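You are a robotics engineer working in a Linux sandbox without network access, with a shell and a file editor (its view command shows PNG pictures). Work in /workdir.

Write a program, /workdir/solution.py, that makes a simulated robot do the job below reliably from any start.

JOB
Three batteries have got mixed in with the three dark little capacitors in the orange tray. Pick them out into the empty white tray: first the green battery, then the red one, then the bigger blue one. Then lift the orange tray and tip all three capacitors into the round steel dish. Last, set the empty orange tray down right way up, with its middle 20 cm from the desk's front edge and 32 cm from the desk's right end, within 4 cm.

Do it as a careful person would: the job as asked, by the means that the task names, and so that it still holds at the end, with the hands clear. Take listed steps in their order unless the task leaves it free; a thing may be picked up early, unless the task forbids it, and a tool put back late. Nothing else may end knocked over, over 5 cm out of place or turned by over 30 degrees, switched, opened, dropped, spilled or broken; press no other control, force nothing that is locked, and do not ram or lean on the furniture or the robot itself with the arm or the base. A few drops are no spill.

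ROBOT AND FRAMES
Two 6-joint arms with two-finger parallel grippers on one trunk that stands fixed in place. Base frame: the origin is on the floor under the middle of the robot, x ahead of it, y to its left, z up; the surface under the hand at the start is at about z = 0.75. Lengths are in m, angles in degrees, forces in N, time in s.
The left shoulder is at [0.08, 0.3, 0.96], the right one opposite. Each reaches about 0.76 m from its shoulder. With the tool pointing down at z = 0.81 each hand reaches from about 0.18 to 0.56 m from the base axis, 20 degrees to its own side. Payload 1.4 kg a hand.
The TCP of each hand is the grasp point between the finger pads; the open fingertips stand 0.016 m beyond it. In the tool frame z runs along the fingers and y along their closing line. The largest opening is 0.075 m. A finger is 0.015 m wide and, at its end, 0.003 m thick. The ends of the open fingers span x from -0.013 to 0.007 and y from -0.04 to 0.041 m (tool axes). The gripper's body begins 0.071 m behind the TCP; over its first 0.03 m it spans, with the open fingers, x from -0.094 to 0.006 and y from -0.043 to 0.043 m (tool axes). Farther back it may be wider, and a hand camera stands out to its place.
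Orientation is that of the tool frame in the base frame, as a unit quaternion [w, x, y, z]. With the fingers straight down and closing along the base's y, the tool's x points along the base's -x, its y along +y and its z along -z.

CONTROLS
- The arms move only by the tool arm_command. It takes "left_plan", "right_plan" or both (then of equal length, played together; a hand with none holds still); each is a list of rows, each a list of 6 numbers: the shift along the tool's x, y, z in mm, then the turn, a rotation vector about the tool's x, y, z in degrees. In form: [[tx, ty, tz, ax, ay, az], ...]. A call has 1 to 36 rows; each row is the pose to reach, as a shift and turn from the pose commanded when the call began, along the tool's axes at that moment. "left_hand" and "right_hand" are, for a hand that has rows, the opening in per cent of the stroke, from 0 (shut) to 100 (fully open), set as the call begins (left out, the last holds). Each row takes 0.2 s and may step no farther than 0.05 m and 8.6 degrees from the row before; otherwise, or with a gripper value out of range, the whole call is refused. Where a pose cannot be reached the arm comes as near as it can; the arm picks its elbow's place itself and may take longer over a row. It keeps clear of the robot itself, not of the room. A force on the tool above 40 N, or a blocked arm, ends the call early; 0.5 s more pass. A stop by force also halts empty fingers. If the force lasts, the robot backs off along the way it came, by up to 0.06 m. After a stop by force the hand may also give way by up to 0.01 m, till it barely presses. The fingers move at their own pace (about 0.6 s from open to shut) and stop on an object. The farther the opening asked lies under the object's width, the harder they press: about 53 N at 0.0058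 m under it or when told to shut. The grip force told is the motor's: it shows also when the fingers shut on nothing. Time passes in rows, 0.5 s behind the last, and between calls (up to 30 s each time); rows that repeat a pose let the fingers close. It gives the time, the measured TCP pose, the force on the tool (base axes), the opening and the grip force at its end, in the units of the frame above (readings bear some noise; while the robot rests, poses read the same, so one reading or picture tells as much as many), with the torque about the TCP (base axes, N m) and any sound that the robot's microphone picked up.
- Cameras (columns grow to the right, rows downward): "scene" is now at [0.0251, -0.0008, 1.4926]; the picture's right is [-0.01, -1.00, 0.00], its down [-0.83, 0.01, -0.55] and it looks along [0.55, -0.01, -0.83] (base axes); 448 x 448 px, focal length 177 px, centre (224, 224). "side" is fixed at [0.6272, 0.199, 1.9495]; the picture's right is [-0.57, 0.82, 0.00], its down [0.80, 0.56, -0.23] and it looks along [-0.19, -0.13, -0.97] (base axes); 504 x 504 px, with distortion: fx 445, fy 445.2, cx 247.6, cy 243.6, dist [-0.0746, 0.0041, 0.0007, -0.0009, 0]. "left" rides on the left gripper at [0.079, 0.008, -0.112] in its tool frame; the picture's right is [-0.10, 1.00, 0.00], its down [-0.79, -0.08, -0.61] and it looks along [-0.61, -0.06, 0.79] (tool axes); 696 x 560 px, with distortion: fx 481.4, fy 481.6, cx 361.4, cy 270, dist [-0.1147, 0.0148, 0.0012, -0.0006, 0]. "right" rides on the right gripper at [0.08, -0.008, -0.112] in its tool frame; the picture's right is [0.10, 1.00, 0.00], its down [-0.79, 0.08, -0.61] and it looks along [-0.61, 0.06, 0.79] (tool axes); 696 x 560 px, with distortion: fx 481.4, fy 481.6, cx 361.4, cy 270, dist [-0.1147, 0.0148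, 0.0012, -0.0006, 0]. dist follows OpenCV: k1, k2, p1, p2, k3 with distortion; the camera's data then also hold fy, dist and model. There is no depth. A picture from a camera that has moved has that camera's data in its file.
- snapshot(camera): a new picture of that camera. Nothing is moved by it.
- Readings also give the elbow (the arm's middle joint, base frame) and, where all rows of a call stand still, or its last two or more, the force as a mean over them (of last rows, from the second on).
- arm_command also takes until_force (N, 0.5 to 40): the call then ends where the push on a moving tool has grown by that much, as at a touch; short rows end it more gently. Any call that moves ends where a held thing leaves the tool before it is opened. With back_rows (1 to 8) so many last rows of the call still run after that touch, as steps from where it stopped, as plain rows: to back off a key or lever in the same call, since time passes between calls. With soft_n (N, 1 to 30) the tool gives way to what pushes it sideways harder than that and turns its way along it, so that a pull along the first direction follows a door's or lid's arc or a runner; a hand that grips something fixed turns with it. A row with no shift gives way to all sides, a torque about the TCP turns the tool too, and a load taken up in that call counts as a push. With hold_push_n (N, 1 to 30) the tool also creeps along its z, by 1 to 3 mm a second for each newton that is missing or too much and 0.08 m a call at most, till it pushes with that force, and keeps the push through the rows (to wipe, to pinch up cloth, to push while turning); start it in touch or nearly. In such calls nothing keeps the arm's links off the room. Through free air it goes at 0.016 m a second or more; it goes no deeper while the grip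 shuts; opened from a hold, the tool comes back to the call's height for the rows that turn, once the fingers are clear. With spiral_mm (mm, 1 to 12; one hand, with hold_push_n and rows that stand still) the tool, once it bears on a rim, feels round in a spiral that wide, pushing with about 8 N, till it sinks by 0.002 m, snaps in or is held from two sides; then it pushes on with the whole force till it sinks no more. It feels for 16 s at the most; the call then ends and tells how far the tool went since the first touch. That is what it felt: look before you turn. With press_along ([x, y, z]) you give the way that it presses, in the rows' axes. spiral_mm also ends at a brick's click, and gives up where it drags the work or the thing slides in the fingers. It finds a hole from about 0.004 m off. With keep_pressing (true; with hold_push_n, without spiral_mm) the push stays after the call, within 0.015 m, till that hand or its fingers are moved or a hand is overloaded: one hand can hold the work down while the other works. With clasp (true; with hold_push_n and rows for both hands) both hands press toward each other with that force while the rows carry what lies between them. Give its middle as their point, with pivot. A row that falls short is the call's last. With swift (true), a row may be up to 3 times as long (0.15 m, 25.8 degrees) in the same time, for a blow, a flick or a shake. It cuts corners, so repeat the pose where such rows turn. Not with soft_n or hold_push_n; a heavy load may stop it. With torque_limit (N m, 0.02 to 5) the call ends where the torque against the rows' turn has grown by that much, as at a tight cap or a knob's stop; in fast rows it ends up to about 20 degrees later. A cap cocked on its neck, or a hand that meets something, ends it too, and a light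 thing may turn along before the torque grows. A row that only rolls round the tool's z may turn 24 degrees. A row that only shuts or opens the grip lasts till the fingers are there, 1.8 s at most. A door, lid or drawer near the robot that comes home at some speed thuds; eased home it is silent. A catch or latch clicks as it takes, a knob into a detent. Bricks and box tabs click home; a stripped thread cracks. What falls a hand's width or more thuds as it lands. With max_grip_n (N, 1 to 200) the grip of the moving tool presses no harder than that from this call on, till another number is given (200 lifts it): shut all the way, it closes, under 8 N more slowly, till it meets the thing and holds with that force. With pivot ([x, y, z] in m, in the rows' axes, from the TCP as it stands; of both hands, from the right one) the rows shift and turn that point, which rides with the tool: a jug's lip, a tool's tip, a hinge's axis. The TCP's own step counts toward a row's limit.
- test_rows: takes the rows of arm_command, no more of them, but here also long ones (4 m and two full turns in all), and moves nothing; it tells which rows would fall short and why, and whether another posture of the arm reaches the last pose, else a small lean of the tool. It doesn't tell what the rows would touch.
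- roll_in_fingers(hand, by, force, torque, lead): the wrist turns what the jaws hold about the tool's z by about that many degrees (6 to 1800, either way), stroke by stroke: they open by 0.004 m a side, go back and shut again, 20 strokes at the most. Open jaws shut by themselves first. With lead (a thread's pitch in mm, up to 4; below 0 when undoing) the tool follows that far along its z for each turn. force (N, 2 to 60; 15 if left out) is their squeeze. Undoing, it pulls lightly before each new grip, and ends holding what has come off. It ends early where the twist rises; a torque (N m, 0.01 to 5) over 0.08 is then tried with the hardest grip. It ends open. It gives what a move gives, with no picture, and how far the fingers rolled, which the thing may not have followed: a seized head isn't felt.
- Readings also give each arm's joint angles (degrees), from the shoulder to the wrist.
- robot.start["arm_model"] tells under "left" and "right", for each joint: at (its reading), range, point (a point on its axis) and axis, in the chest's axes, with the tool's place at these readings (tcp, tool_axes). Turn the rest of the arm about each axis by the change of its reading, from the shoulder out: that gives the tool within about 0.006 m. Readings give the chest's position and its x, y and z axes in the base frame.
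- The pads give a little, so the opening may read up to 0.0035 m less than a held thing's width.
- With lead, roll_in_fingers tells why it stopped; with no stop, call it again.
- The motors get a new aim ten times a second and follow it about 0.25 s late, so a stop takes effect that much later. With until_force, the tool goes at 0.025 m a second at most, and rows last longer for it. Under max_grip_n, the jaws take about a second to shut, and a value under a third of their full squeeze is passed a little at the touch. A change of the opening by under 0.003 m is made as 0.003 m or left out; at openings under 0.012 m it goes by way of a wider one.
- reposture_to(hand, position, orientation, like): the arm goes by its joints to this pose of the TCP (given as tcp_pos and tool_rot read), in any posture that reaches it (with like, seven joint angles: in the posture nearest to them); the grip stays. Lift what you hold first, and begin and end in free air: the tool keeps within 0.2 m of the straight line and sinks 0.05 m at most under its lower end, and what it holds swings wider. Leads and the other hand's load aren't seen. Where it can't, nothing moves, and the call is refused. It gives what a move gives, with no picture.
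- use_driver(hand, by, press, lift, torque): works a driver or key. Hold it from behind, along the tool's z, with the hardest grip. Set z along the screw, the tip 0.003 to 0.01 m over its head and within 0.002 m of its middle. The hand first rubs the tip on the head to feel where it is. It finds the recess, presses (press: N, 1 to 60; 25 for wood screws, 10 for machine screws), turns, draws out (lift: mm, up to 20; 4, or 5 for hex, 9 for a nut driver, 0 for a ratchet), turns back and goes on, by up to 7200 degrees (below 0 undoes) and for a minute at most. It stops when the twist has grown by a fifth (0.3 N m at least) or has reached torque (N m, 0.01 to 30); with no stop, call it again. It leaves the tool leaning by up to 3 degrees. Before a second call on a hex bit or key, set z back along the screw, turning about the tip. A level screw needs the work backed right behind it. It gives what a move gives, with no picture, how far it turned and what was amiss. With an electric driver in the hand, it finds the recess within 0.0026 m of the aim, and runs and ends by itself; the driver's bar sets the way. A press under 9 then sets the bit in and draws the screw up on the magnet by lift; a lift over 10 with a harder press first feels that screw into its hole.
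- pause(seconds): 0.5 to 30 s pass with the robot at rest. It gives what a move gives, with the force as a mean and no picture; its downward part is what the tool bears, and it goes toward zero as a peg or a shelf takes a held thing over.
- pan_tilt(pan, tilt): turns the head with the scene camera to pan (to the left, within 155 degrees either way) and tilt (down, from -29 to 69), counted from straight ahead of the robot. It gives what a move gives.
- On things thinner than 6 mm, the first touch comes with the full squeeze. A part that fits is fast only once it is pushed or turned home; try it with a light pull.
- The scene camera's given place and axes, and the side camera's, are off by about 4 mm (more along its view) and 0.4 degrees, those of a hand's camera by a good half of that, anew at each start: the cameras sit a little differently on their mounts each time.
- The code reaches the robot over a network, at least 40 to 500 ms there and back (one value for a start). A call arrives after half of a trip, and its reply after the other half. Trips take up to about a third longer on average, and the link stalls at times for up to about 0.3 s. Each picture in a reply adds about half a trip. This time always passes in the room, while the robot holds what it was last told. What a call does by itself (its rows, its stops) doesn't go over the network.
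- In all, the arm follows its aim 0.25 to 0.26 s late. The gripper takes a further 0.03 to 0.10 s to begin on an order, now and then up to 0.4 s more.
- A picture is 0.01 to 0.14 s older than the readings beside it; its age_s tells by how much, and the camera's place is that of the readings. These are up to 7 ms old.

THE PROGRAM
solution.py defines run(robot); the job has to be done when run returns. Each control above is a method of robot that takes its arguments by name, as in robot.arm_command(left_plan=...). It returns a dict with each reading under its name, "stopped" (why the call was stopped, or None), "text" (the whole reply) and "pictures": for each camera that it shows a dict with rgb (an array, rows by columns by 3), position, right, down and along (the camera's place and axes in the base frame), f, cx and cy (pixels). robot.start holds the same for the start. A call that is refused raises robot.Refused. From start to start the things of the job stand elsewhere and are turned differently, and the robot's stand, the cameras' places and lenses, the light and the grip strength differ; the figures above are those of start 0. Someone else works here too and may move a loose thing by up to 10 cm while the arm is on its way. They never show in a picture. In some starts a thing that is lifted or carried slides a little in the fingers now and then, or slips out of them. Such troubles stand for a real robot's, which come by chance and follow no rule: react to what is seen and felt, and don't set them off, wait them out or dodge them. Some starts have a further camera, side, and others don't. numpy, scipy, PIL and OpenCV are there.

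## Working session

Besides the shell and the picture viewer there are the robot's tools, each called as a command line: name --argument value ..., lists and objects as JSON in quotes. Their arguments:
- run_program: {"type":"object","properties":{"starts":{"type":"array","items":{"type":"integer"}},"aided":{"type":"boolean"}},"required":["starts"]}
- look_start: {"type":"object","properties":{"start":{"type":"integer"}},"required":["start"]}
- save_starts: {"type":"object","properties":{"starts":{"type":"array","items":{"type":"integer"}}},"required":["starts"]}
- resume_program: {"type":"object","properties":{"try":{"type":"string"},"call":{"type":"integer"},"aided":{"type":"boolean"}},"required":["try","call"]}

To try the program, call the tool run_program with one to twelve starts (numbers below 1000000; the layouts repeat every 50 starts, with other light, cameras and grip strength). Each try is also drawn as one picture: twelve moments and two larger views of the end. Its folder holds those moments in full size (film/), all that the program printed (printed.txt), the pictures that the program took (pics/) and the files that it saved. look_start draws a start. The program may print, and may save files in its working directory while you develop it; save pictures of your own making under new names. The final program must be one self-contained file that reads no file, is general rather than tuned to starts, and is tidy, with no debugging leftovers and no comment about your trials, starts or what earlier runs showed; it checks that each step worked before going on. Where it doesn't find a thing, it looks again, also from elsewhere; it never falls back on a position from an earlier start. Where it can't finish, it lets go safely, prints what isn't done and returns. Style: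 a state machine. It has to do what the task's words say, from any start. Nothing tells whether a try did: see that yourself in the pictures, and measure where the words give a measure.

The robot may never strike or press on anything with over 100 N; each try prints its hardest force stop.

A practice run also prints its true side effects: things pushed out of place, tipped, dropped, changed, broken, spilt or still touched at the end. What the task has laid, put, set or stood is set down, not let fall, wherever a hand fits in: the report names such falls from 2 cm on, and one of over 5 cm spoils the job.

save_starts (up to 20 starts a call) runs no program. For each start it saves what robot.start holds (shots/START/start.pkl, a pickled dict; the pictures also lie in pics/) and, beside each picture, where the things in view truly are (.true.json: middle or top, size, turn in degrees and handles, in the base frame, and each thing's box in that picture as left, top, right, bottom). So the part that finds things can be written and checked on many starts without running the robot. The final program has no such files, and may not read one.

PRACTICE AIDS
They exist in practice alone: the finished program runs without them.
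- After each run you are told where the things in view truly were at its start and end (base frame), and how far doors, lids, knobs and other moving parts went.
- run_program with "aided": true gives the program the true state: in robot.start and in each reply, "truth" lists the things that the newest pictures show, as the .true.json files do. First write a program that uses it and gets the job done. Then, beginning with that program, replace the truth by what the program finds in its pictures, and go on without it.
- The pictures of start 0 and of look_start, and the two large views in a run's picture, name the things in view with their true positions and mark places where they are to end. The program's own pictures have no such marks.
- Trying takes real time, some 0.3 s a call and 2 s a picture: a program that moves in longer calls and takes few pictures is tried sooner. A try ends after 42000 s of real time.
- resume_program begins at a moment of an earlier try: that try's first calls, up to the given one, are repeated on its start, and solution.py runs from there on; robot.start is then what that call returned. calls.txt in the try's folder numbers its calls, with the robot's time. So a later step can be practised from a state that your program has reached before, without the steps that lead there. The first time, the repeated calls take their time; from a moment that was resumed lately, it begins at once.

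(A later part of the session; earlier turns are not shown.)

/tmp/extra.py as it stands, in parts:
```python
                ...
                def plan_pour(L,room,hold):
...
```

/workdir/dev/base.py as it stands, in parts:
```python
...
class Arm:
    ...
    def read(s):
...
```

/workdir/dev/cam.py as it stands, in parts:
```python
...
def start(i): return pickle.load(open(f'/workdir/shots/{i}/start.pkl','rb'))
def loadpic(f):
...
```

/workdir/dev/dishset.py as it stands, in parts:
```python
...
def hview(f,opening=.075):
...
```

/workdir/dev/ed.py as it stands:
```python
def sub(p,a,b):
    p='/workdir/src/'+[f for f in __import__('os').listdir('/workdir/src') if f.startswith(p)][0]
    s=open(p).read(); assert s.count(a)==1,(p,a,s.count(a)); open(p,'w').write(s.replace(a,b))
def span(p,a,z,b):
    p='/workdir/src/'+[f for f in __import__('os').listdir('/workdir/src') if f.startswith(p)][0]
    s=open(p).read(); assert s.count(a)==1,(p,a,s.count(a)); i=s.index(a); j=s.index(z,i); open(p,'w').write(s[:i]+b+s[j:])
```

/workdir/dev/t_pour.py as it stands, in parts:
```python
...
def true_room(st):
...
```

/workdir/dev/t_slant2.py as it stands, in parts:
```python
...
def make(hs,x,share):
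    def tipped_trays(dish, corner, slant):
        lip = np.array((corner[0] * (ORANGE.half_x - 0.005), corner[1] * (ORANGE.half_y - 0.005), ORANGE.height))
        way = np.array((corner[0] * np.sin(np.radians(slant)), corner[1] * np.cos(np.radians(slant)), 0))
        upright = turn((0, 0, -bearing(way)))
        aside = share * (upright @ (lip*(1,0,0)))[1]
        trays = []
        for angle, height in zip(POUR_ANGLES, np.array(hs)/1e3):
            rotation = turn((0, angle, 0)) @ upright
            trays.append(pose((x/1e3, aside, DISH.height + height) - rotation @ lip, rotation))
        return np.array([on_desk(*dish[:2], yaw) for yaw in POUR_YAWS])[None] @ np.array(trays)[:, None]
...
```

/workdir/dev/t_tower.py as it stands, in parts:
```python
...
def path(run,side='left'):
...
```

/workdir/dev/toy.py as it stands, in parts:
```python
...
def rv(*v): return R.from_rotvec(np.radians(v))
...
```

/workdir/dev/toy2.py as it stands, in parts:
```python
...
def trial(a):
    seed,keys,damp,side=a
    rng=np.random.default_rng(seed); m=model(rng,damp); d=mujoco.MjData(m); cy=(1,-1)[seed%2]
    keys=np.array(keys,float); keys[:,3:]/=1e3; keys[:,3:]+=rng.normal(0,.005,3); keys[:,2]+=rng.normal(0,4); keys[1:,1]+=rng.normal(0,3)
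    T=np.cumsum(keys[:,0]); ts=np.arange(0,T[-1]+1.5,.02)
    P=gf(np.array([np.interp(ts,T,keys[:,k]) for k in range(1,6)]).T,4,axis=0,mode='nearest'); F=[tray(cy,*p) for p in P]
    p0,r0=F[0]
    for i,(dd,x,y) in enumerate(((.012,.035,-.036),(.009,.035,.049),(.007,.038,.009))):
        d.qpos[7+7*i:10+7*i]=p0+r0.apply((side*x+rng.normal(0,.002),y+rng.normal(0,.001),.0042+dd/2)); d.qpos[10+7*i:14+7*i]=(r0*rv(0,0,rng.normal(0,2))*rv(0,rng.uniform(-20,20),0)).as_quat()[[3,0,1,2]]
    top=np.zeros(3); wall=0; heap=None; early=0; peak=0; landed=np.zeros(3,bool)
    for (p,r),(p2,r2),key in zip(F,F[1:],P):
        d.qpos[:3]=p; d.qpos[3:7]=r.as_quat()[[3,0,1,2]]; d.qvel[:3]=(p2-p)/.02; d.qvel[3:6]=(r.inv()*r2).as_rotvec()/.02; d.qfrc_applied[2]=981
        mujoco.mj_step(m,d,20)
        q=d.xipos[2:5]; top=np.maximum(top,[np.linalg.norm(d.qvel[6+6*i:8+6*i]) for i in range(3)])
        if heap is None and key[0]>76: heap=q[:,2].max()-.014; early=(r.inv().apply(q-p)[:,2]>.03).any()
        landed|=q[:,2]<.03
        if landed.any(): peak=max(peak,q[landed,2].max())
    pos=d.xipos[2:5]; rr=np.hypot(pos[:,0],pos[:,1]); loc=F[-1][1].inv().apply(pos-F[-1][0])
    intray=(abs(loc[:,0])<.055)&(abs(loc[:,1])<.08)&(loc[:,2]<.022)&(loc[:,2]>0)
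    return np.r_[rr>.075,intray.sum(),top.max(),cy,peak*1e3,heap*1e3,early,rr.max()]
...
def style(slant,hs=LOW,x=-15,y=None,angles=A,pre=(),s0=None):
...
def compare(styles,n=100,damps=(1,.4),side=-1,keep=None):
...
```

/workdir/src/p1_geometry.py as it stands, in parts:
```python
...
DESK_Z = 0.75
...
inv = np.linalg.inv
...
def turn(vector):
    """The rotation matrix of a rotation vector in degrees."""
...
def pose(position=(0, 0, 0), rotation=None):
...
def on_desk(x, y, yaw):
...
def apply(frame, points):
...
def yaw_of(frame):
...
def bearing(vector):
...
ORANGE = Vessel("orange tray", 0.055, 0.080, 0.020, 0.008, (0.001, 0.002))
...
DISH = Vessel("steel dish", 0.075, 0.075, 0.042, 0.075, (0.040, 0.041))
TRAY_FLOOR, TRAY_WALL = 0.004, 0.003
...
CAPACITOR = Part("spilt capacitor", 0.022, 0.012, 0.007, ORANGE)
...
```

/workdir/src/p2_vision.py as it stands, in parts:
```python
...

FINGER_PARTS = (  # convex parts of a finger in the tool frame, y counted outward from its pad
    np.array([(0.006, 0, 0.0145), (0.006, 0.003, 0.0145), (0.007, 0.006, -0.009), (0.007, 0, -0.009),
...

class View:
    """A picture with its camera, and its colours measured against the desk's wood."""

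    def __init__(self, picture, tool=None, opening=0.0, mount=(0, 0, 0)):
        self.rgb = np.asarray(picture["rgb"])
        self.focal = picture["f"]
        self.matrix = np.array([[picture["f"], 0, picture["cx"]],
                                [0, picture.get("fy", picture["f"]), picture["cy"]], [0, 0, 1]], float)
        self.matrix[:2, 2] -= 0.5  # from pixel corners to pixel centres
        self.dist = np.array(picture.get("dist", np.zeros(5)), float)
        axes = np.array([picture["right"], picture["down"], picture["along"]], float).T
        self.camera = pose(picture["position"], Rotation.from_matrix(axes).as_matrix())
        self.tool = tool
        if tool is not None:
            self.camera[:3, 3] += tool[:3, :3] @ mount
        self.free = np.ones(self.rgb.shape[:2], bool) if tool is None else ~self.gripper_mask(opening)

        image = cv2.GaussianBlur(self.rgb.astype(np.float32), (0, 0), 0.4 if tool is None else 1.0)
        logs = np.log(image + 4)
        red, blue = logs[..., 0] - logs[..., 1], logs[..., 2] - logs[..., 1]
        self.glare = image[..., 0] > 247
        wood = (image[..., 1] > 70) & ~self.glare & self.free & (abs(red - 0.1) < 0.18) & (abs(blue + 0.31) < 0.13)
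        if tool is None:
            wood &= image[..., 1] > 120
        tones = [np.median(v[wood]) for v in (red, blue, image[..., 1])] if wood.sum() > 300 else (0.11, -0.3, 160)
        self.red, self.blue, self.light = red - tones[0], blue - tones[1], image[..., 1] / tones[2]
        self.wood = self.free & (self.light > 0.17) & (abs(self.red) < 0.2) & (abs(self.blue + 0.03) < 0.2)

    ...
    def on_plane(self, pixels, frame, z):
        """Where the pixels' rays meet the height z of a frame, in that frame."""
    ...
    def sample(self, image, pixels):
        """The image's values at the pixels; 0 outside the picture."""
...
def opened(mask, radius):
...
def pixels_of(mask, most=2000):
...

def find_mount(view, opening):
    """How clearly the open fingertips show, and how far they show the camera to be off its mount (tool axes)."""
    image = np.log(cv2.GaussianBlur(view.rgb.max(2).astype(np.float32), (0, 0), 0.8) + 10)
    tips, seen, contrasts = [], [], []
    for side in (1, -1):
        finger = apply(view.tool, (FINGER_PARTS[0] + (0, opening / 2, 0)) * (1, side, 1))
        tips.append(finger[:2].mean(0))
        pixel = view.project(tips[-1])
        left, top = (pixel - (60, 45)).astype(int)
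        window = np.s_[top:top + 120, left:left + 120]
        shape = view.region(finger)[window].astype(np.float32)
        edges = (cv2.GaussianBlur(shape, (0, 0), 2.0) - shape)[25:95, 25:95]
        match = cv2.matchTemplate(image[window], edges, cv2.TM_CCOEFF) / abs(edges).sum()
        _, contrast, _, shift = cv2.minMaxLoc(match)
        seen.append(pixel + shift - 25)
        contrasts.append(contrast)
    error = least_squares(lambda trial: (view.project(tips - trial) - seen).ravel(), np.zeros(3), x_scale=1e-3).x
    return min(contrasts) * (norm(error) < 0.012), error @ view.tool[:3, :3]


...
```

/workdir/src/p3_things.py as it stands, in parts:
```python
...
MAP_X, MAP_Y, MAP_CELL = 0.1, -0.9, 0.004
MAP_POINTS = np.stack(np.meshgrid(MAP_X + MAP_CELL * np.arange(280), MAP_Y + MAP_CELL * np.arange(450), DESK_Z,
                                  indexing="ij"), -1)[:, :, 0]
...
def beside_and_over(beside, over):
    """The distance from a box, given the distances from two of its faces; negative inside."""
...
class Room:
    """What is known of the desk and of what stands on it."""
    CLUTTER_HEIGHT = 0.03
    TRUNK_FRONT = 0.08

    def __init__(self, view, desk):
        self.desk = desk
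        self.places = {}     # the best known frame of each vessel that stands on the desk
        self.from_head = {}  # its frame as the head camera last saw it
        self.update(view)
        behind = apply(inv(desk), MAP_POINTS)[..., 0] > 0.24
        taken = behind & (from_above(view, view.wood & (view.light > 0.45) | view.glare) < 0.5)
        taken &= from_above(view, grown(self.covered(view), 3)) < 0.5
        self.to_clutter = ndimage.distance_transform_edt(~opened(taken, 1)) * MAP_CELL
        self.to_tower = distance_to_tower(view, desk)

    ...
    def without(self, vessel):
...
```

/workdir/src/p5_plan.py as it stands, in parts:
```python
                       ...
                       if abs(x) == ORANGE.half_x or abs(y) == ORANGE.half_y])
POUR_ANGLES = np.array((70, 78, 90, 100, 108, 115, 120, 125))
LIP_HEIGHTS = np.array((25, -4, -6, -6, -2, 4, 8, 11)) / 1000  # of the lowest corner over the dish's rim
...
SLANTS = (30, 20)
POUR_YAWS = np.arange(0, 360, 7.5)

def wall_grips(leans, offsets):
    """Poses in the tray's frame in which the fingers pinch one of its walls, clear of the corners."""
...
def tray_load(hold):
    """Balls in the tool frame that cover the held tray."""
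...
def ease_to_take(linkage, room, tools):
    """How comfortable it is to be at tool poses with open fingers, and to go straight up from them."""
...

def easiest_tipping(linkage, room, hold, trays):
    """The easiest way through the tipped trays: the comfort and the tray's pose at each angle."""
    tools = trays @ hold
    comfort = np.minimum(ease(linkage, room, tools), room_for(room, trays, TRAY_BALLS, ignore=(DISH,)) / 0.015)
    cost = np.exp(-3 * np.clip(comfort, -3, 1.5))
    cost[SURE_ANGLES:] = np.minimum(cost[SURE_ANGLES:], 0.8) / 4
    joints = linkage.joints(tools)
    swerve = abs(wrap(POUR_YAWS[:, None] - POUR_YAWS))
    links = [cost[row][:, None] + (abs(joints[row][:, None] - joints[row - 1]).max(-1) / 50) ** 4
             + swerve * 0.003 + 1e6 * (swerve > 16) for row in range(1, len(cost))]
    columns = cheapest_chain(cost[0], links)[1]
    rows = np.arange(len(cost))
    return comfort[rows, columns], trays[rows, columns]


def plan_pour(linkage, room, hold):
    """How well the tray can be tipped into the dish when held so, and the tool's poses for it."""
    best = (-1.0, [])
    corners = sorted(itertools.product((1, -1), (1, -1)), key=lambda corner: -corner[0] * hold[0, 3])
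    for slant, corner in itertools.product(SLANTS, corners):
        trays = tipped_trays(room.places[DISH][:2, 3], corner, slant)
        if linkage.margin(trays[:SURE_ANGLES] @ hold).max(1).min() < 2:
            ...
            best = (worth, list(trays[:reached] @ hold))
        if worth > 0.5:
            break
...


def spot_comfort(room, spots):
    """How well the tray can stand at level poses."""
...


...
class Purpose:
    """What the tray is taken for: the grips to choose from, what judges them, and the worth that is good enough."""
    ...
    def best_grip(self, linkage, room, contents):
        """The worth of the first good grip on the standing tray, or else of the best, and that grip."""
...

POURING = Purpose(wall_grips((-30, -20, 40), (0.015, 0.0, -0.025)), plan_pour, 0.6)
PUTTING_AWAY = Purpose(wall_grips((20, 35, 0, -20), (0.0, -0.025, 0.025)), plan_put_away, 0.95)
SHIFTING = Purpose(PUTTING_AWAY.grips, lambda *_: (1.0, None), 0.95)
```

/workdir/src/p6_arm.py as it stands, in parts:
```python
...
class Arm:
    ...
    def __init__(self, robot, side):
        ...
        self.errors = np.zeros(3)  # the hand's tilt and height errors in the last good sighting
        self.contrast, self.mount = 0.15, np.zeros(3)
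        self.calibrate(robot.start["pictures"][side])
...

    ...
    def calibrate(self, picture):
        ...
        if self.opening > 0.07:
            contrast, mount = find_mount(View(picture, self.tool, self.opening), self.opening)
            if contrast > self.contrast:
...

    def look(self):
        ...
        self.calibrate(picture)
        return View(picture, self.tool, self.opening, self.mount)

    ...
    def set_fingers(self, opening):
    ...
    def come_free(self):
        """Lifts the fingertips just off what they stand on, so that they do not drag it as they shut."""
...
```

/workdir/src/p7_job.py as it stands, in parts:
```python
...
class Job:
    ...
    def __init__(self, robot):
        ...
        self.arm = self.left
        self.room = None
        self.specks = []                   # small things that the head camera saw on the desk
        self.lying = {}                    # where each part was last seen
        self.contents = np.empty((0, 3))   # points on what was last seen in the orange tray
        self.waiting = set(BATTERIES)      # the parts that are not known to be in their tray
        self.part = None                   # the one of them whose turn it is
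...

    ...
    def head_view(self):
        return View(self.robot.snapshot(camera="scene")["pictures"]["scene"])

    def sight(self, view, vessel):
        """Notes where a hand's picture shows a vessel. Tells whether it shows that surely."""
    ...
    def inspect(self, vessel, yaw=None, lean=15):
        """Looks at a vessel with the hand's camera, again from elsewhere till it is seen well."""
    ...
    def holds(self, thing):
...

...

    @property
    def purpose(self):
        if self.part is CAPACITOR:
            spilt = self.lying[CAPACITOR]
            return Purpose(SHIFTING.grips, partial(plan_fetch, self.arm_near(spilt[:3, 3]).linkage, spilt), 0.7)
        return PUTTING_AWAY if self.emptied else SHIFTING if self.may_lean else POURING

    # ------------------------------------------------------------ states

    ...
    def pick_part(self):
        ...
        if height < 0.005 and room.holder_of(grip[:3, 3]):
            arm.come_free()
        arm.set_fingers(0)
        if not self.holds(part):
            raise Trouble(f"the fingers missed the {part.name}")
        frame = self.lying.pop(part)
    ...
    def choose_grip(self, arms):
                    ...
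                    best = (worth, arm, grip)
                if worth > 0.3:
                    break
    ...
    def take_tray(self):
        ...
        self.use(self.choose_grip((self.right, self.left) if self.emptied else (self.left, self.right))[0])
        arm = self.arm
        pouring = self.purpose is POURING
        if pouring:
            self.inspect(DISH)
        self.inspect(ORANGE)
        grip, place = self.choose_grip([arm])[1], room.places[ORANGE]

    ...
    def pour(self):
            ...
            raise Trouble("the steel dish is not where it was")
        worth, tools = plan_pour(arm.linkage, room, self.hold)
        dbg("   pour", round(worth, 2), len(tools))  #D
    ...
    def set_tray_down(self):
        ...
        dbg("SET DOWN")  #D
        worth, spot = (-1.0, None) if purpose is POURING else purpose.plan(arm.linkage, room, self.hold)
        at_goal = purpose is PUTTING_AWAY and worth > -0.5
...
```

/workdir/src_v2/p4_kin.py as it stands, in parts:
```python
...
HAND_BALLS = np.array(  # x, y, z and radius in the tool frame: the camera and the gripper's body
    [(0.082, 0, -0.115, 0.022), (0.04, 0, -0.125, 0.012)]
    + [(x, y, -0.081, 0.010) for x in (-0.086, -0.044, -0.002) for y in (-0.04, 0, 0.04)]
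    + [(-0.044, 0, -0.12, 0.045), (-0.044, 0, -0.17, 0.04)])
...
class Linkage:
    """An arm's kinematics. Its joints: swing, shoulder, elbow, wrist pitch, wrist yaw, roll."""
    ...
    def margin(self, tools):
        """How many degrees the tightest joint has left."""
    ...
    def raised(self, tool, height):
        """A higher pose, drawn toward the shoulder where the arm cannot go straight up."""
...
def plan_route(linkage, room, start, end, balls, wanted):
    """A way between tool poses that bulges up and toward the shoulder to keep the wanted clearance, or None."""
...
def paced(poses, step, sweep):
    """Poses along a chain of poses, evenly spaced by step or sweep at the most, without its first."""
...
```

```bash
cd /workdir/dev && cat > t_long.py <<'E'
from t_pour import *
import lib
from multiprocessing import Pool
ANG=np.array((0,20,40,60,78,90,100,108,115,120,125)); HS=np.array((40,32,25,16,8,6,6,6,8,10,11))/1e3
def tipped(dish,side):
    lip=np.array((side*(ORANGE.half_x-.005),0,ORANGE.height)); upright=turn((0,0,0 if side>0 else 180))
    trays=[pose((-.01,0,DISH.height+h)-turn((0,a,0))@upright@lip,turn((0,a,0))@upright) for a,h in zip(ANG,HS)]
    return np.array([on_desk(*dish[:2], yaw) for yaw in POUR_YAWS])[None] @ np.array(trays)[:, None]
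KEYS=[];G=[]
for lean,off in itertools.product((-30,-15,0,20,35,50),(0.0,0.015,-0.025)):
    for g in wall_grips((lean,),(off,)): G.append(g); KEYS.append((lean,off,*(g[:2,3]*1e3).round().tolist(),round(bearing(g[:3,1])-90)))
G=np.array(G)
def one(st):
    lib.SURE_ANGLES=9
    s=start(st);L=Linkage(s,'left')
    room=true_room(st);u=apply(inv(room.desk),MAP_POINTS)
    room.to_tower=beside_and_over(.275-u[...,0],.882-u[...,1])-.015
    around=room.without(ORANGE); take=ease_to_take(L,around,room.places[ORANGE]@G); out=np.full((len(G),2),-1.)
    for i,g in enumerate(G):
        if take[i]<.15: continue
        for j,side in enumerate((1,-1)):
            trays=tipped(room.places[DISH][:2,3],side)
            if L.margin(trays[:9]@g).max(1).min()<2: continue
            c,_=easiest_tipping(L,around,g,trays); out[i,j]=min(take[i],c[:9].min())
    return out
if __name__=='__main__':
    print(yaw_of(true_room(0).places[ORANGE]))
    r=np.array(Pool(2).map(one,range(50)))
    print('best far',np.percentile(r[:,:,0].max(1),(0,4,10,25,50)).round(2).tolist(),'near',np.percentile(r[:,:,1].max(1),(0,4,10,25,50)).round(2).tolist())
    n=(r>.5).sum(0)
    for k in np.argsort(-n.ravel())[:10]: print(KEYS[k//2],('far','near')[k%2],n.ravel()[k],np.median(r[:,k//2,k%2]).round(2))
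E
time timeout 550 ./py t_long.py
```

```text
0.0
best far [-1.0, -1.0, -0.68, 0.72, 0.76] near [-1.0, -1.0, -1.0, -1.0, -1.0]
(35, -0.025, -34.0, 78.0, 0) far 29 0.68
(35, -0.025, -34.0, -78.0, 0) far 26 0.53
(35, 0.0, -9.0, 78.0, 0) far 25 0.51
(35, 0.0, -9.0, -78.0, 0) far 24 0.45
(35, 0.015, 6.0, -78.0, 0) far 6 0.02
(50, 0.015, 5.0, 78.0, 0) far 0 0.4
(50, 0.015, 5.0, 78.0, 0) near 0 -1.0
(50, 0.015, 5.0, -78.0, 0) far 0 0.4
(50, 0.015, 5.0, -78.0, 0) near 0 -1.0
(50, 0.015, -54.0, 5.0, 90) far 0 -1.0
real	0m15.042s
user	0m26.755s
sys	0m0.586s
```

```bash
cd /workdir/dev && python3 - <<'E'
s=open('toy2.py').read()
s=s.replace("        if landed.any(): peak","        if landed.all(): rest+=1\n        if rest>50: break\n        if landed.any(): peak").replace("peak=0;","peak=0; rest=0;").replace("rng.normal(0,.005,3)","rng.normal(0,.006,3)")
s=s.replace("loc=F[-1][1].inv().apply(pos-F[-1][0])","loc=r.inv().apply(pos-p)")
open('toy2.py','w').write(s)
E
cat > toy3.py <<'E'
from toy2 import *
H=(25,8,6,6,6,8,10,11)
S={'cur30':style(30),
 'short0':style(0,H,x=-8,y=-50),
 'short0 swing':style(0,H,x=-8,y=-50,pre=[(3,45,-10,50),(2,45,25,30,-30)],s0=-10),
 'short10':style(10,(25,0,-2,-2,0,4,8,11),x=-8,y=-44,pre=[(3,45,-5,50)],s0=-5),
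 'long far':style(90,H,x=-10,y=75),
}
if __name__=='__main__':
  for n,k in S.items(): compare({n:k},200,(.15,),side=1 if 'far' in n else -1)
E
timeout 575 python3 toy3.py
```

```text
cur30            |d0.15 out 23 [8 8 7] early 13 stay 2 heap [ 96. 115.] vh [0.58 0.97] peak [55. 64.]multiprocessing.pool.RemoteTraceback: 
"""
Traceback (most recent call last):
  File "/workdir/dev/toy2.py", line 28, in trial
    return np.r_[rr>.075,intray.sum(),top.max(),cy,peak*1e3,heap*1e3,early,rr.max()]
                                                            ~~~~^~~~
TypeError: unsupported operand type(s) for *: 'NoneType' and 'float'
"""

The above exception was the direct cause of the following exception:

Traceback (most recent call last):
  File "/workdir/dev/toy3.py", line 10, in <module>
    for n,k in S.items(): compare({n:k},200,(.15,),side=1 if 'far' in n else -1)
                          ~~~~~~~^^^^^^^^^^^^^^^^^^^^^^^^^^^^^^^^^^^^^^^^^^^^^^^
  File "/workdir/dev/toy2.py", line 43, in compare
    r=np.array(p.map(trial,[(i,k,damp,side) for i in range(n)]))
               ~~~~~^^^^^^^^^^^^^^^^^^^^^^^^^^^^^^^^^^^^^^^^^^^
TypeError: unsupported operand type(s) for *: 'NoneType' and 'float'
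```

```bash
cd /workdir/dev && sed -i 's/heap\*1e3/(heap or 0)*1e3/' toy2.py && sed -i "s/^S={'cur30':style(30),/S={/" toy3.py && timeout 575 python3 toy3.py
```

```text
short0           |d0.15 out 14 [ 2  3 10] early 11 stay 0 heap [51. 74.] vh [0.49 0.81] peak [43. 54.]
short0 swing     |d0.15 out  9 [5 4 3] early 8 stay 1 heap [45. 56.] vh [0.55 0.78] peak [42. 54.]
short10          |d0.15 out 15 [3 5 9] early 25 stay 0 heap [51. 68.] vh [0.52 0.82] peak [43. 50.]
```

```bash
cd /workdir/dev && cat > toy3.py <<'E'
from toy2 import *
H=(25,8,6,6,6,8,10,11)
S={'long far':style(90,H,x=-10,y=75),
 'short0 low':style(0,(10,-4,-8,-8,-4,2,8,11),x=-2,y=-50,pre=[(3,45,-10,50),(2,45,25,25,-30)],s0=-10),
}
if __name__=='__main__':
  for n,k in S.items(): compare({n:k},200,(.15,),side=1 if 'far' in n else -1)
E
timeout 575 python3 toy3.py
```

```text
long far         |d0.15 out 13 [ 0 13  0] early 0 stay 0 heap [41. 55.] vh [0.39 0.6 ] peak [43. 48.]
short0 low       |d0.15 out 11 [5 4 3] early 13 stay 21 heap [33. 43.] vh [0.54 0.76] peak [35. 46.]
```

```bash
cd /workdir/dev && python3 - <<'E'
s=open('toy2.py').read()
s=s.replace("rv(0,0,rng.normal(0,2))","rv(0,0,180+rng.normal(0,2))").replace("rng.normal(0,.006,3)","rng.normal(0,float(__import__('os').environ.get('SIG',.006)),3)")
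open('toy2.py','w').write(s)
E
cat > toy3.py <<'E'
from toy2 import *
k=style(90,(16,8,6,6,6,8,10,11),x=-10,y=75)
k=[(.3,0,90,-10,75,40),(2.5,70,90,-10,75,16)]+k[3:]
if __name__=='__main__':
  compare({'long far':k},200,(.15,),side=1)
E
timeout 280 python3 toy3.py; SIG=.010 timeout 290 python3 toy3.py
```

```text
long far         |d0.15 out  1 [1 0 0] early 0 stay 0 heap [39. 52.] vh [0.39 0.69] peak [44. 51.]
long far         |d0.15 out  9 [8 1 0] early 0 stay 9 heap [39. 54.] vh [0.38 0.73] peak [43. 53.]
```

```bash
cd /workdir/dev && cat > t_err.py <<'E'
from rp import *
out=[]
for r in sorted(os.listdir('/workdir/runs')):
    f=f'/workdir/runs/{r}/dbg.txt'
    if not os.path.exists(f) or int(r[:3])<12: continue
    L=open(f).read().split('\n')
    k=[i for i,l in enumerate(L) if l.strip().startswith('TRUE capacitor tray')]
    if k: print(r,L[k[0]-2][:110],L[k[0]].strip())
E
./py t_err.py | tail -8; ./py t_err.py | wc -l
```

```text
027_start36   #129 l n13 t226.1 aim[504.5 128.7 869.4] lag[-0.4 -0.8  0.4] [0.2 0.  0.1] w2.2 F[-2.7 -0.5  2.4] m7  TRUE capacitor tray [461.  83. 880.] -107.0 123
028_start22   #101 l n12 t191.8 aim[507.9 254.3 866.2] lag[0.7 0.6 0.4] [0.2 0.2 0.2] w2.3 F[-1.5  0.   2.9] m15  TRUE capacitor tray [482. 201. 890.] -90.0 115
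029_start22   #94 l n12 t177.3 aim[509.  250.3 864.1] lag[ 0.3 -0.6 -0.4] [0.4 0.2 0.2] w2.3 F[0.4 0.4 2.6] m12  TRUE capacitor tray [482. 198. 890.] -90.0 115
029_start40   #95 l n10 t136.9 aim[563.2 252.  867.4] lag[-1.8 -1.2 -0.8] [0.3 0.6 0.1] w2.3 F[-3.  -0.8  2.4] m7  TRUE capacitor tray [537. 200. 876.] -86.0 119
030_start22   #101 l n12 t192.0 aim[511.7 246.7 865.2] lag[-0.1  0.1 -0.7] [0.2 0.4 0.3] w2.3 F[-1.6 -1.4  1.4] m12  TRUE capacitor tray [484. 194. 890.] -90.0 115
030_start40   #93 l n10 t134.5 aim[566.2 244.5 866.3] lag[-1.1 -3.2  0.3] [0.2 0.2 0. ] w2.3 F[-2.3 -0.6 -0.3] m6  TRUE capacitor tray [540. 191. 877.] -86.0 119
031_start30   #113 l n8 t216.9 aim[531.9   0.9 866.8] lag[-0.7 -2.3  5.7] [-0.1 -0.3 -0. ] w2.2 F[-4.1 -0.5  3. ] m3  TRUE capacitor tray [496. -27. 873.] -120.0 119
031_start40   #93 l n10 t136.4 aim[564.9 245.5 865.5] lag[-0.9 -1.2 -0.6] [0.2 0.5 0.2] w2.2 F[-2.5 -1.   2.6] m5  TRUE capacitor tray [541. 192. 876.] -86.0 119
78
```

```bash
cd /workdir/dev && cat > t_long.py <<'E'
from t_pour import *
import lib
from multiprocessing import Pool
ANG=np.array((45,62,78,90,100,108,115,120,125)); HS=np.array((25,16,8,6,6,6,8,10,11))/1e3; N=7
def tipped(dish,side):
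    lip=np.array((side*(ORANGE.half_x-.005),0,ORANGE.height)); upright=turn((0,0,0 if side>0 else 180))
    trays=[pose((-.01,0,DISH.height+h)-turn((0,a,0))@upright@lip,turn((0,a,0))@upright) for a,h in zip(ANG,HS)]
    return np.array([on_desk(*dish[:2], yaw) for yaw in POUR_YAWS])[None] @ np.array(trays)[:, None]
KEYS=[];G=[]
for lean,off in itertools.product((-40,-30,-15,0,20,28,35,42,50),(0.0,0.015,-0.025)):
    for g in wall_grips((lean,),(off,)): G.append(g); KEYS.append((lean,off,*(g[:2,3]*1e3).round().tolist(),round(bearing(g[:3,1])-90)))
G=np.array(G)
def one(a):
    st,arm=a
    lib.SURE_ANGLES=N
    s=start(st);L=Linkage(s,arm)
    room=true_room(st);u=apply(inv(room.desk),MAP_POINTS)
    room.to_tower=beside_and_over(.275-u[...,0],.882-u[...,1])-.015
    around=room.without(ORANGE); take=ease_to_take(L,around,room.places[ORANGE]@G); out=np.full((len(G),2,4),-1.)
    for i,g in enumerate(G):
        if take[i]<.15: continue
        for j,side in enumerate((1,-1)):
            trays=tipped(room.places[DISH][:2,3],side)
            if L.margin(trays[:N]@g).max(1).min()<2: continue
            c,T=easiest_tipping(L,around,g,trays); out[i,j]=min(take[i],c[:N].min()),take[i],c[:N].argmin(),bearing(-T[3][:3,2]*-1)
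    return out
if __name__=='__main__':
  R={}
  for arm in('left','right'):
    full=np.array(Pool(2).map(one,[(s,arm) for s in range(50)])); r=R[arm]=full[...,0]
    print(arm,'best far',np.percentile(r[:,:,0].max(1),(0,4,10,25,50)).round(2).tolist(),'near',np.percentile(r[:,:,1].max(1),(0,4,10,25,50,90)).round(2).tolist())
    n=(r>.5).sum(0)
    for k in np.argsort(-n.ravel())[:7]: print('  ',KEYS[k//2],('far','near')[k%2],n.ravel()[k],(np.median(full[:,k//2,k%2],0)*(100,100,1,1)))
  b=np.maximum(R['left'],R['right']).max((1,2)); print(np.percentile(b,(0,4,10,25,50)).round(2).tolist())
  for s in np.flatnonzero(R['left'].max((1,2))<.5): room=true_room(s); print(s,room.places[ORANGE][:2,3]*1e3,room.places[DISH][:2,3]*1e3,R['left'][s].max().round(2),R['right'][s].max().round(2))
E
time timeout 550 ./py t_long.py
```

```text
left best far [-1.0, -1.0, 0.42, 1.11, 1.28] near [-1.0, -1.0, -1.0, -1.0, -1.0, -1.0]
   (42, 0.015, 5.0, 78.0, 0) far 40 [109.1 142.5   6.   67.5]
   (42, 0.0, -10.0, 78.0, 0) far 40 [122.  142.5   0.   67.5]
   (42, -0.025, -35.0, 78.0, 0) far 39 [119.1 142.8   3.5  67.5]
   (42, 0.015, 5.0, -78.0, 0) far 33 [  99.4  119.7    6.  -142.5]
   (42, -0.025, -35.0, -78.0, 0) far 33 [  76.9   95.4    0.  -142.5]
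   (42, 0.0, -10.0, -78.0, 0) far 32 [  87.4   88.9    0.  -146.2]
   (35, -0.025, -34.0, 78.0, 0) far 29 [ 68.1 228.6   6.   67.5]
right best far [-1.0, -0.3, 0.43, 0.57, 1.11] near [-1.0, -1.0, -1.0, -1.0, -1.0, -1.0]
   (42, -0.025, -35.0, -78.0, 0) far 35 [ 96.7 101.6   6.  -75. ]
   (42, 0.0, -10.0, -78.0, 0) far 31 [ 71.6  71.6   4.  -75. ]
   (42, 0.015, 5.0, -78.0, 0) far 28 [ 65.1  65.1   6.  -75. ]
   (35, -0.025, -34.0, -78.0, 0) far 23 [ 36.7  79.2   6.  -67.5]
   (35, 0.0, -9.0, -78.0, 0) far 22 [ 35.2  76.5   6.  -67.5]
   (50, 0.015, -5.0, -78.0, -180) far 0 [-100. -100.   -1.   -1.]
   (50, 0.015, -5.0, -78.0, -180) near 0 [-100. -100.   -1.   -1.]
[-1.0, 0.66, 0.97, 1.26, 1.28]
2 [570. 150.] [563. -29.] 0.43 0.77
3 [570. 150.] [547. -60.] 0.29 1.27
6 [570. 100.] [647. -95.] -1.0 -1.0
29 [520. 150.] [559. -31.] 0.43 1.09
34 [520. 100.] [522. -98.] -1.0 1.25
35 [570. 100.] [548. -81.] -1.0 0.43
47 [570. 150.] [567. -57.] -1.0 0.99
real	0m37.189s
user	1m1.874s
sys	0m1.640s
```

```bash
cd /workdir && rm -rf src_v3 && cp -r src src_v3 && cd dev && cat > e1.py <<'E'
from ed import *
# pour
span('p5','POUR_ANGLES =','POUR_YAWS =','''POUR_ANGLES = np.array((30, 46, 62, 78, 90, 100, 108, 115, 120, 125))
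LIP_HEIGHTS = np.array((45, 34, 24, 15, 11, 11, 11, 13, 15, 17)) / 1000  # over the dish's rim
SURE_ANGLES = 8  # so many of them have to be reached
''')
span('p5','def tipped_trays','def easiest_tipping','''def pouring_lips(contents):
    """Frames on the tray's rim, x outward, over which its contents (in its frame) can be tipped, and their merits.

    Over a long wall they roll out side by side and low; at a short wall they pile up and fall farther.
    """
    low, high = np.percentile(contents[:, 1], (2, 98)) if len(contents) else (0.0, 0.0)
    lips = [(side * ORANGE.half_x, (low + high) / 2, 90 - 90 * side, 1.0) for side in (1, -1) if high - low < 0.12]
    lips += [(0.0, side * ORANGE.half_y, 90 * side, 0.5) for side in (1, -1)]
    return [(pose((x, y, ORANGE.height), turn((0, 0, yaw))), merit) for x, y, yaw, merit in lips]


def tipped_trays(dish, lip):
    """Tray poses by angle and yaw that hold a lip level over the middle of the dish."""
    trays = np.array([pose((-0.008, 0, DISH.height + height), turn((0, angle, 0))) @ inv(lip)
                      for angle, height in zip(POUR_ANGLES, LIP_HEIGHTS)])
    return np.array([on_desk(*dish[:2], yaw) for yaw in POUR_YAWS])[None] @ trays[:, None]


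''')
span('p5','def plan_pour','def spot_comfort','''def plan_pour(lips, linkage, room, hold):
    """How well the tray, held so, can be tipped into the dish over one of the lips, and the tool's poses for it."""
    best = (-1.0, [])
    for lip, merit in lips:
        trays = tipped_trays(room.places[DISH][:2, 3], lip)
        if best[0] >= 0.8 * merit or linkage.margin(trays[:SURE_ANGLES] @ hold).max(1).min() < 2:
            continue
        comfort, trays = easiest_tipping(linkage, room, hold, trays)
        reached = np.cumprod(comfort > 0.15).sum()
        worth = min(comfort[:SURE_ANGLES].min(), 0.8) * merit
        if worth > best[0] and reached >= SURE_ANGLES:
            best = (worth, list(trays[:reached] @ hold))
    return best


''')
sub('p5','POURING = Purpose(wall_grips((-30, -20, 40), (0.015, 0.0, -0.025)), plan_pour, 0.6)','POURING_GRIPS = wall_grips((40, 45, 35, -30, -20), (0.0, -0.025, 0.015))')
sub('p7','''        return PUTTING_AWAY if self.emptied else SHIFTING if self.may_lean else POURING
''','''        if self.to_pour:
            return Purpose(POURING_GRIPS, partial(plan_pour, self.lips), 0.7)
        return PUTTING_AWAY if self.emptied else SHIFTING
''')
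sub('p7','''    @property
    def purpose(self):''','''    @property
    def to_pour(self):
        return not (self.emptied or self.may_lean or self.part is CAPACITOR)

    @property
    def purpose(self):''')
sub('p7','''        self.waiting = set''','''        self.lips = pouring_lips([])       # where that can be tipped out
        self.waiting = set''')
sub('p7','''        arm = self.arm
        pouring = self.purpose is POURING
        if pouring:
            self.inspect(DISH)
        self.inspect(ORANGE)
''','''        arm, pouring = self.arm, self.to_pour
        if pouring:
            self.inspect(DISH)
        self.inspect(ORANGE)
        self.lips = pouring_lips(apply(inv(room.places[ORANGE]), self.contents))
        dbg("   span", len(self.contents) and np.percentile(apply(inv(room.places[ORANGE]), self.contents)[:, 1], (0, 2, 98, 100)) * 1e3)  #D
''')
sub('p7','plan_pour(arm.linkage, room, self.hold)','plan_pour(self.lips, arm.linkage, room, self.hold)')
sub('p7','if purpose is POURING else','if self.to_pour else')
sub('p7','if worth > 0.3:','if worth > 0.5:')
sub('p7','''        arm.come_free()
        arm.set_fingers(0)
        if not self.holds(ORANGE):''','''        arm.come_free()
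        arm.set_fingers(TRAY_WALL + 0.0005)  # squares the tray up gently, so that its contents are not jolted
        arm.set_fingers(0)
        if not self.holds(ORANGE):''')
# clutter margin
sub('p3',"ndimage.distance_transform_edt(~opened(taken, 1)) * MAP_CELL\n","ndimage.distance_transform_edt(~opened(taken, 1)) * MAP_CELL - self.CLUTTER_MARGIN\n")
sub('p3',"    CLUTTER_HEIGHT = 0.03\n","    CLUTTER_HEIGHT, CLUTTER_MARGIN = 0.03, 0.015\n")
# tone
sub('p2','''class View:
    """A picture with its camera, and its colours measured against the desk's wood."""

    def __init__(self, picture, tool=None, opening=0.0, mount=(0, 0, 0)):
''','''def colours_of(picture, blur):
    """A picture smoothed, and the logarithms of its red and its blue against its green."""
    image = cv2.GaussianBlur(np.asarray(picture["rgb"], np.float32), (0, 0), blur)
    logs = np.log(image + 4)
    return image, logs[..., 0] - logs[..., 1], logs[..., 2] - logs[..., 1]


def find_wood_tone(picture):
    """The red and blue of the desk under a camera's colour cast: the commonest colour that is near to wood's."""
    image, red, blue = colours_of(picture, 1.0)
    lit = (image[..., 1] > 100) & (image.max(2) < 247)
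    casts = np.arange(-30, 31) / 100
    counts = np.histogram2d(red[lit] - WOOD_TONE[0], blue[lit] - WOOD_TONE[1], len(casts), [(-0.305, 0.305)] * 2)[0]
    likelihood = ndimage.gaussian_filter(counts, 2) / (0.01 + casts[:, None] ** 2 + casts ** 2)
    return casts[list(np.unravel_index(likelihood.argmax(), counts.shape))] + WOOD_TONE


class View:
    """A picture with its camera, and its colours measured against the desk's wood, which has about the given tone."""

    def __init__(self, picture, tone, tool=None, opening=0.0, mount=(0, 0, 0)):
''')
span('p2','        image = cv2.GaussianBlur(self.rgb.astype(np.float32), (0, 0), 0.4','        self.red, self.blue, self.light =','''        image, red, blue = colours_of(picture, 0.4 if tool is None else 1.0)
        self.glare = image[..., 0] > 247
        wood = (image[..., 1] > (120 if tool is None else 70)) & ~self.glare & self.free
        wood &= (abs(red - tone[0]) < 0.16) & (abs(blue - tone[1]) < 0.13)
        tones = [np.median(v[wood]) for v in (red, blue, image[..., 1])] if wood.sum() > 300 else (*tone, 160)
''')
sub('p2','''FINGER_PARTS = (''','''WOOD_TONE = (0.11, -0.3)
FINGER_PARTS = (''')
sub('p6','''        self.contrast, self.mount = 0.15''','''        self.tone = find_wood_tone(robot.start["pictures"][side])
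        self.contrast, self.mount = 0.15''')
sub('p6','View(picture, self.tool, self.opening), self','View(picture, self.tone, self.tool, self.opening), self')
sub('p6','View(picture, self.tool, self.opening, self.mount)','View(picture, self.tone, self.tool, self.opening, self.mount)')
sub('p7','["pictures"]["scene"])\n\n    def sight','["pictures"]["scene"], self.tone)\n\n    def sight')
sub('p7','''        self.room = None
        self.specks''','''        self.tone = find_wood_tone(robot.start["pictures"]["scene"])
        self.room = None
        self.specks''')
E
python3 e1.py && cat >> lib.py <<'E'
_View=View
def View(picture,tool=None,opening=0.0,mount=(0,0,0),tone=WOOD_TONE): return _View(picture,tone,tool,opening,mount)
E
cat > tones4.py <<'E'
from dishset import *
np.set_printoptions(precision=2)
q=(0,1,5,50,95,99,100)
for cam in('scene','left','right'):
    fs=sorted(glob.glob(f'/workdir/shots/*/pics/*{cam}.png'))+sorted(glob.glob(f'/workdir/runs/0[23][0-9]_*/pics/000_{cam}.png'))
    d=[];e=[]
    for f in fs:
        p=loadpic(f); t=find_wood_tone(p); v=View(p,tone=t) if cam=='scene' else hview(f)
        _,r,b=colours_of(p,.4 if cam=='scene' else 1); d.append(t-(np.median(r-v.red),np.median(b-v.blue)))
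        for cast in((-.2,.13),(.2,-.13),(.15,.15),(-.15,-.15)):
            g=np.exp((cast[0],0,cast[1])); sat=p['rgb'].min(2,keepdims=True)>250
            e.append(find_wood_tone({'rgb':np.where(sat,255,np.clip(p['rgb']*g,0,255))})-t-cast)
    d=np.array(d); e=abs(np.array(e)).max(1).reshape(-1,4); print(cam,len(d),np.percentile(d[:,0],q),np.percentile(d[:,1],q),'cast misses',(e>.07).sum(0))
E
./py tones4.py
```

```text
scene 198 [-0.01 -0.01 -0.    0.    0.01  0.01  0.01] [-0.01 -0.01 -0.01 -0.    0.    0.01  0.01] cast misses [ 21 177  21 176]
left 198 [-0.01 -0.01 -0.01 -0.    0.    0.01  0.01] [-0.01 -0.01 -0.01 -0.    0.01  0.01  0.02] cast misses [0 7 0 0]
right 198 [-0.2  -0.01 -0.01 -0.    0.01  0.01  0.01] [-0.01 -0.01 -0.01 -0.    0.01  0.01  0.12] cast misses [2 0 0 1]
```

```bash
cd /workdir/dev && cat > e2.py <<'E'
from ed import *
span('p2','def colours_of','class View:','')
sub('p2','''        image, red, blue = colours_of(picture, 0.4 if tool is None else 1.0)
''','''        image = cv2.GaussianBlur(self.rgb.astype(np.float32), (0, 0), 0.4 if tool is None else 1.0)
        logs = np.log(image + 4)
        red, blue = logs[..., 0] - logs[..., 1], logs[..., 2] - logs[..., 1]
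''')
span('p2','        tones = [np.median(v[wood])','        self.wood =','''        *self.tone, light = [np.median(v[wood]) for v in (red, blue, image[..., 1])] if wood.sum() > 300 else (*tone, 160)
        self.red, self.blue, self.light = red - self.tone[0], blue - self.tone[1], image[..., 1] / light
''')
sub('p2','''def find_mount(''','''def find_wood_tone(picture):
    """The wood's red and blue under a camera's colour cast: the commonest wood-like colour on the desk ahead."""
    view = View(picture, WOOD_TONE)
    pixels = pixels_of((view.rgb[..., 1] > 100) & (view.rgb.max(2) < 247), 30000)
    pixels = pixels[(abs(view.on_plane(pixels, np.eye(4), DESK_Z)[:, :2] - (0.65, 0)) < (0.22, 0.42)).all(1)]
    seen = np.c_[view.sample(view.red, pixels), view.sample(view.blue, pixels)] + view.tone - WOOD_TONE
    casts = np.arange(-30, 31) / 100
    counts = np.histogramdd(seen, len(casts), [(-0.305, 0.305)] * 2)[0]
    likelihood = ndimage.gaussian_filter(counts + 1e-3, 2) / (0.02 + casts[:, None] ** 2 + casts ** 2)
    return casts[list(np.unravel_index(likelihood.argmax(), counts.shape))] + WOOD_TONE


def find_mount(''')
E
python3 e2.py && python3 - <<'E'
s=open('lib.py').read()
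s=s[:s.index('_View=View')]+'''_init=View.__init__
def _new(self,picture,*a,tone=WOOD_TONE):
    if a and np.shape(a[0])==(2,): tone,*a=a
    _init(self,picture,tone,*a)
View.__init__=_new
'''
open('lib.py','w').write(s)
s=open('tones4.py').read()
s=s.replace("_,r,b=colours_of(p,.4 if cam=='scene' else 1); d.append(t-(np.median(r-v.red),np.median(b-v.blue)))","d.append(t-v.tone)").replace("{'rgb':","{**p,'rgb':")
open('tones4.py','w').write(s)
E
./py tones4.py; awk 'length>120{print FILENAME": "FNR}' <(cat ../src/p*.py | grep -v '#D$')
```

```text
scene 198 [-0.01 -0.01 -0.01 -0.    0.01  0.01  0.02] [-0.02 -0.02 -0.01  0.    0.01  0.01  0.02] cast misses [0 2 0 0]
left 198 [-0.01 -0.01 -0.01  0.    0.01  0.01  0.01] [-0.01 -0.01 -0.01 -0.    0.01  0.01  0.01] cast misses [ 0 51  0  0]
right 198 [-0.2  -0.01 -0.01  0.    0.01  0.01  0.01] [-0.01 -0.   -0.    0.01  0.01  0.02  0.13] cast misses [2 0 0 1]
/dev/fd/63: 203
```

```bash
cd /workdir/dev && python3 - <<'E'
from ed import *
span('p2','        *self.tone, light =','        self.wood =','''        tones = [np.median(v[wood]) for v in (red, blue, image[..., 1])] if wood.sum() > 300 else (*tone, 160)
        self.tone = tones[:2]
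        self.red, self.blue, self.light = red - tones[0], blue - tones[1], image[..., 1] / tones[2]
''')
sub('p2','(0.02 + casts','(0.04 + casts')
E
cat > t_new.py <<'E'
from t_pour import *
import lib
from multiprocessing import Pool
C=np.array([(.035,y,0) for y in np.linspace(-.058,.05,30)])
def one(st):
    s=start(st); room=true_room(st);u=apply(inv(room.desk),MAP_POINTS)
    room.to_tower=beside_and_over(.275-u[...,0],.882-u[...,1])-.015
    lips=pouring_lips(C); P=Purpose(POURING_GRIPS,partial(plan_pour,lips),.7); best=(0,None,None); t0=time.time()
    for arm in('left','right'):
        L=Linkage(s,arm); w,g=P.best_grip(L,room,np.empty((0,3)))
        if w>best[0]: best=(w,L,g,arm)
        if w>.5: break
    if best[1] is None: return st,'none'
    w,L,g,arm=best; dt=time.time()-t0; around=room.without(ORANGE); t=plan_pour(lips,L,around,g)[1]
    up=L.raised(room.places[ORANGE]@g,.05)
    route=plan_route(L,around,up,t[0],np.vstack([HAND_BALLS,tray_load(g)]),.045)
    if route is None: return st,'no route'
    path=np.array(paced([up,*route,*t[1:]],.01,2))@inv(g); T=t[4]@inv(g)
    return st,arm[0],round(w,2),len(t),(g[:2,3]*1e3).round(),round(np.degrees(np.arccos(-g[2,2]))),'long' if abs(T[2,0])>.7 else 'short',round(bearing(T[:3,2])),'slope',round(np.degrees(np.arcsin(abs(path[:,2,1]).max()))),round(dt,1)
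if __name__=='__main__':
    import collections
    R=Pool(2).map(one,range(50))
    print(collections.Counter([str((r[1],r[4],r[5],r[6])) if len(r)>2 else r[1] for r in R]))
    for r in R:
        if len(r)<3 or r[2]<.7 or r[9]>9 or r[1]=='r': print(*r)
    print(collections.Counter([r[7] for r in R if len(r)>2]),collections.Counter([r[3] for r in R if len(r)>2]))
E
./py t_new.py
```

```text
Counter({"('l', array([-9., 78.]), 40, 'long')": 40, "('r', array([-34., -78.]), 40, 'long')": 3, "('r', array([ -9., -78.]), 40, 'long')": 2, 'none': 1, "('l', array([ 6., 78.]), 35, 'long')": 1, "('l', array([ 6., 78.]), 40, 'long')": 1, "('r', array([-35., -78.]), 45, 'long')": 1, "('l', array([ -9., -78.]), 40, 'long')": 1})
2 r 0.43 10 [-34. -78.] 40 long -83 slope 3 0.3
3 r 0.8 9 [-34. -78.] 40 long -83 slope 4 0.3
6 none
18 l 0.32 8 [ 6. 78.] 35 long 75 slope 3 0.2
21 l 0.53 9 [ 6. 78.] 40 long 75 slope 4 0.4
29 r 0.8 10 [ -9. -78.] 40 long -83 slope 4 0.5
34 r 0.8 10 [ -9. -78.] 40 long -90 slope 5 0.5
35 r 0.48 10 [-35. -78.] 45 long -83 slope 4 0.4
47 r 0.77 9 [-34. -78.] 40 long -83 slope 4 0.2
Counter({68: 19, 75: 18, -83: 5, 60: 4, -90: 1, 82: 1, -158: 1}) Counter({10: 35, 9: 13, 8: 1})
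```

```bash
cd /workdir/dev && cat > t_new2.py <<'E'
import t_new,lib,collections,numpy as np
from multiprocessing import Pool
A,H=lib.POUR_ANGLES,lib.LIP_HEIGHTS
for skip in(1,2):
  for scattered in(0,1):
    lib.POUR_ANGLES,lib.LIP_HEIGHTS,lib.SURE_ANGLES=A[skip:],H[skip:],8-skip
    t_new.C=np.array([(.035,y,0) for y in np.linspace(-.058-.02*scattered,.05+.02*scattered,30)])
    R=Pool(2).map(t_new.one,range(50)); ok=[r for r in R if len(r)>2]
    print(A[skip],scattered,dict(collections.Counter([f'{r[1]}{r[5]}{r[6]}' if len(r)>2 else r[1] for r in R])),'slope',np.percentile([r[9] for r in ok],(50,90,100)),'low',[(r[0],float(r[2]),r[6]) for r in ok if r[2]<(.6,.3)[scattered]],[r for r in R if len(r)<3])
E
./py t_new2.py
```

```text
46 0 {'l40long': 42, 'l35long': 3, 'r40long': 3, 'l45long': 1, 'r45long': 1} slope [ 6.  8. 17.] low [(6, 0.24, 'long'), (35, 0.48, 'long')] []/workdir/dev/t_new.py:19: RuntimeWarning: invalid value encountered in arcsin
  return st,arm[0],round(w,2),len(t),(g[:2,3]*1e3).round(),round(np.degrees(np.arccos(-g[2,2]))),'long' if abs(T[2,0])>.7 else 'short',round(bearing(T[:3,2])),'slope',round(np.degrees(np.arcsin(abs(path[:,2,1]).max()))),round(dt,1)
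/workdir/dev/t_new.py:19: RuntimeWarning: invalid value encountered in arcsin
  return st,arm[0],round(w,2),len(t),(g[:2,3]*1e3).round(),round(np.degrees(np.arccos(-g[2,2]))),'long' if abs(T[2,0])>.7 else 'short',round(bearing(T[:3,2])),'slope',round(np.degrees(np.arcsin(abs(path[:,2,1]).max()))),round(dt,1)
multiprocessing.pool.RemoteTraceback: 
"""
Traceback (most recent call last):
  File "/workdir/dev/t_new.py", line 19, in one
    return st,arm[0],round(w,2),len(t),(g[:2,3]*1e3).round(),round(np.degrees(np.arccos(-g[2,2]))),'long' if abs(T[2,0])>.7 else 'short',round(bearing(T[:3,2])),'slope',round(np.degrees(np.arcsin(abs(path[:,2,1]).max()))),round(dt,1)
                                                                                                                                                                         ~~~~~^^^^^^^^^^^^^^^^^^^^^^^^^^^^^^^^^^^^^^^^^^^^^^^
ValueError: cannot convert float NaN to integer
"""

The above exception was the direct cause of the following exception:

Traceback (most recent call last):
  File "/workdir/dev/t_new2.py", line 8, in <module>
    R=Pool(2).map(t_new.one,range(50)); ok=[r for r in R if len(r)>2]
ValueError: cannot convert float NaN to integer
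```

```bash
cd /workdir/dev && sed -i 's/np.arcsin(abs(path\[:,2,1\]).max())/np.arcsin(min(1,abs(path[:,2,1]).max()))/' t_new.py && ./py t_new2.py
```

```text
46 0 {'l40long': 42, 'l35long': 3, 'r40long': 3, 'l45long': 1, 'r45long': 1} slope [ 6.  8. 17.] low [(6, 0.24, 'long'), (35, 0.48, 'long')] []
46 1 {'l40short': 32, 'none': 12, 'r35short': 4, 'r40short': 1, 'l35short': 1} slope [90. 90. 90.] low [(4, 0.19, 'short'), (32, 0.22, 'short'), (34, 0.2, 'short'), (36, 0.19, 'short'), (44, 0.16, 'short')] [(2, 'none'), (3, 'none'), (6, 'none'), (18, 'none'), (21, 'none'), (25, 'none'), (29, 'none'), (35, 'none'), (39, 'none'), (40, 'none'), (45, 'none'), (47, 'none')]
62 0 {'l40long': 49, 'l30long': 1} slope [10. 11. 72.] low [] []
62 1 {'l40short': 39, 'l20short': 6, 'l45short': 1, 'r40short': 1, 'none': 2, 'l30short': 1} slope [90. 90. 90.] low [(2, 0.23, 'short'), (3, 0.24, 'short'), (6, 0.23, 'short'), (34, 0.26, 'short')] [(35, 'none'), (47, 'none')]
```

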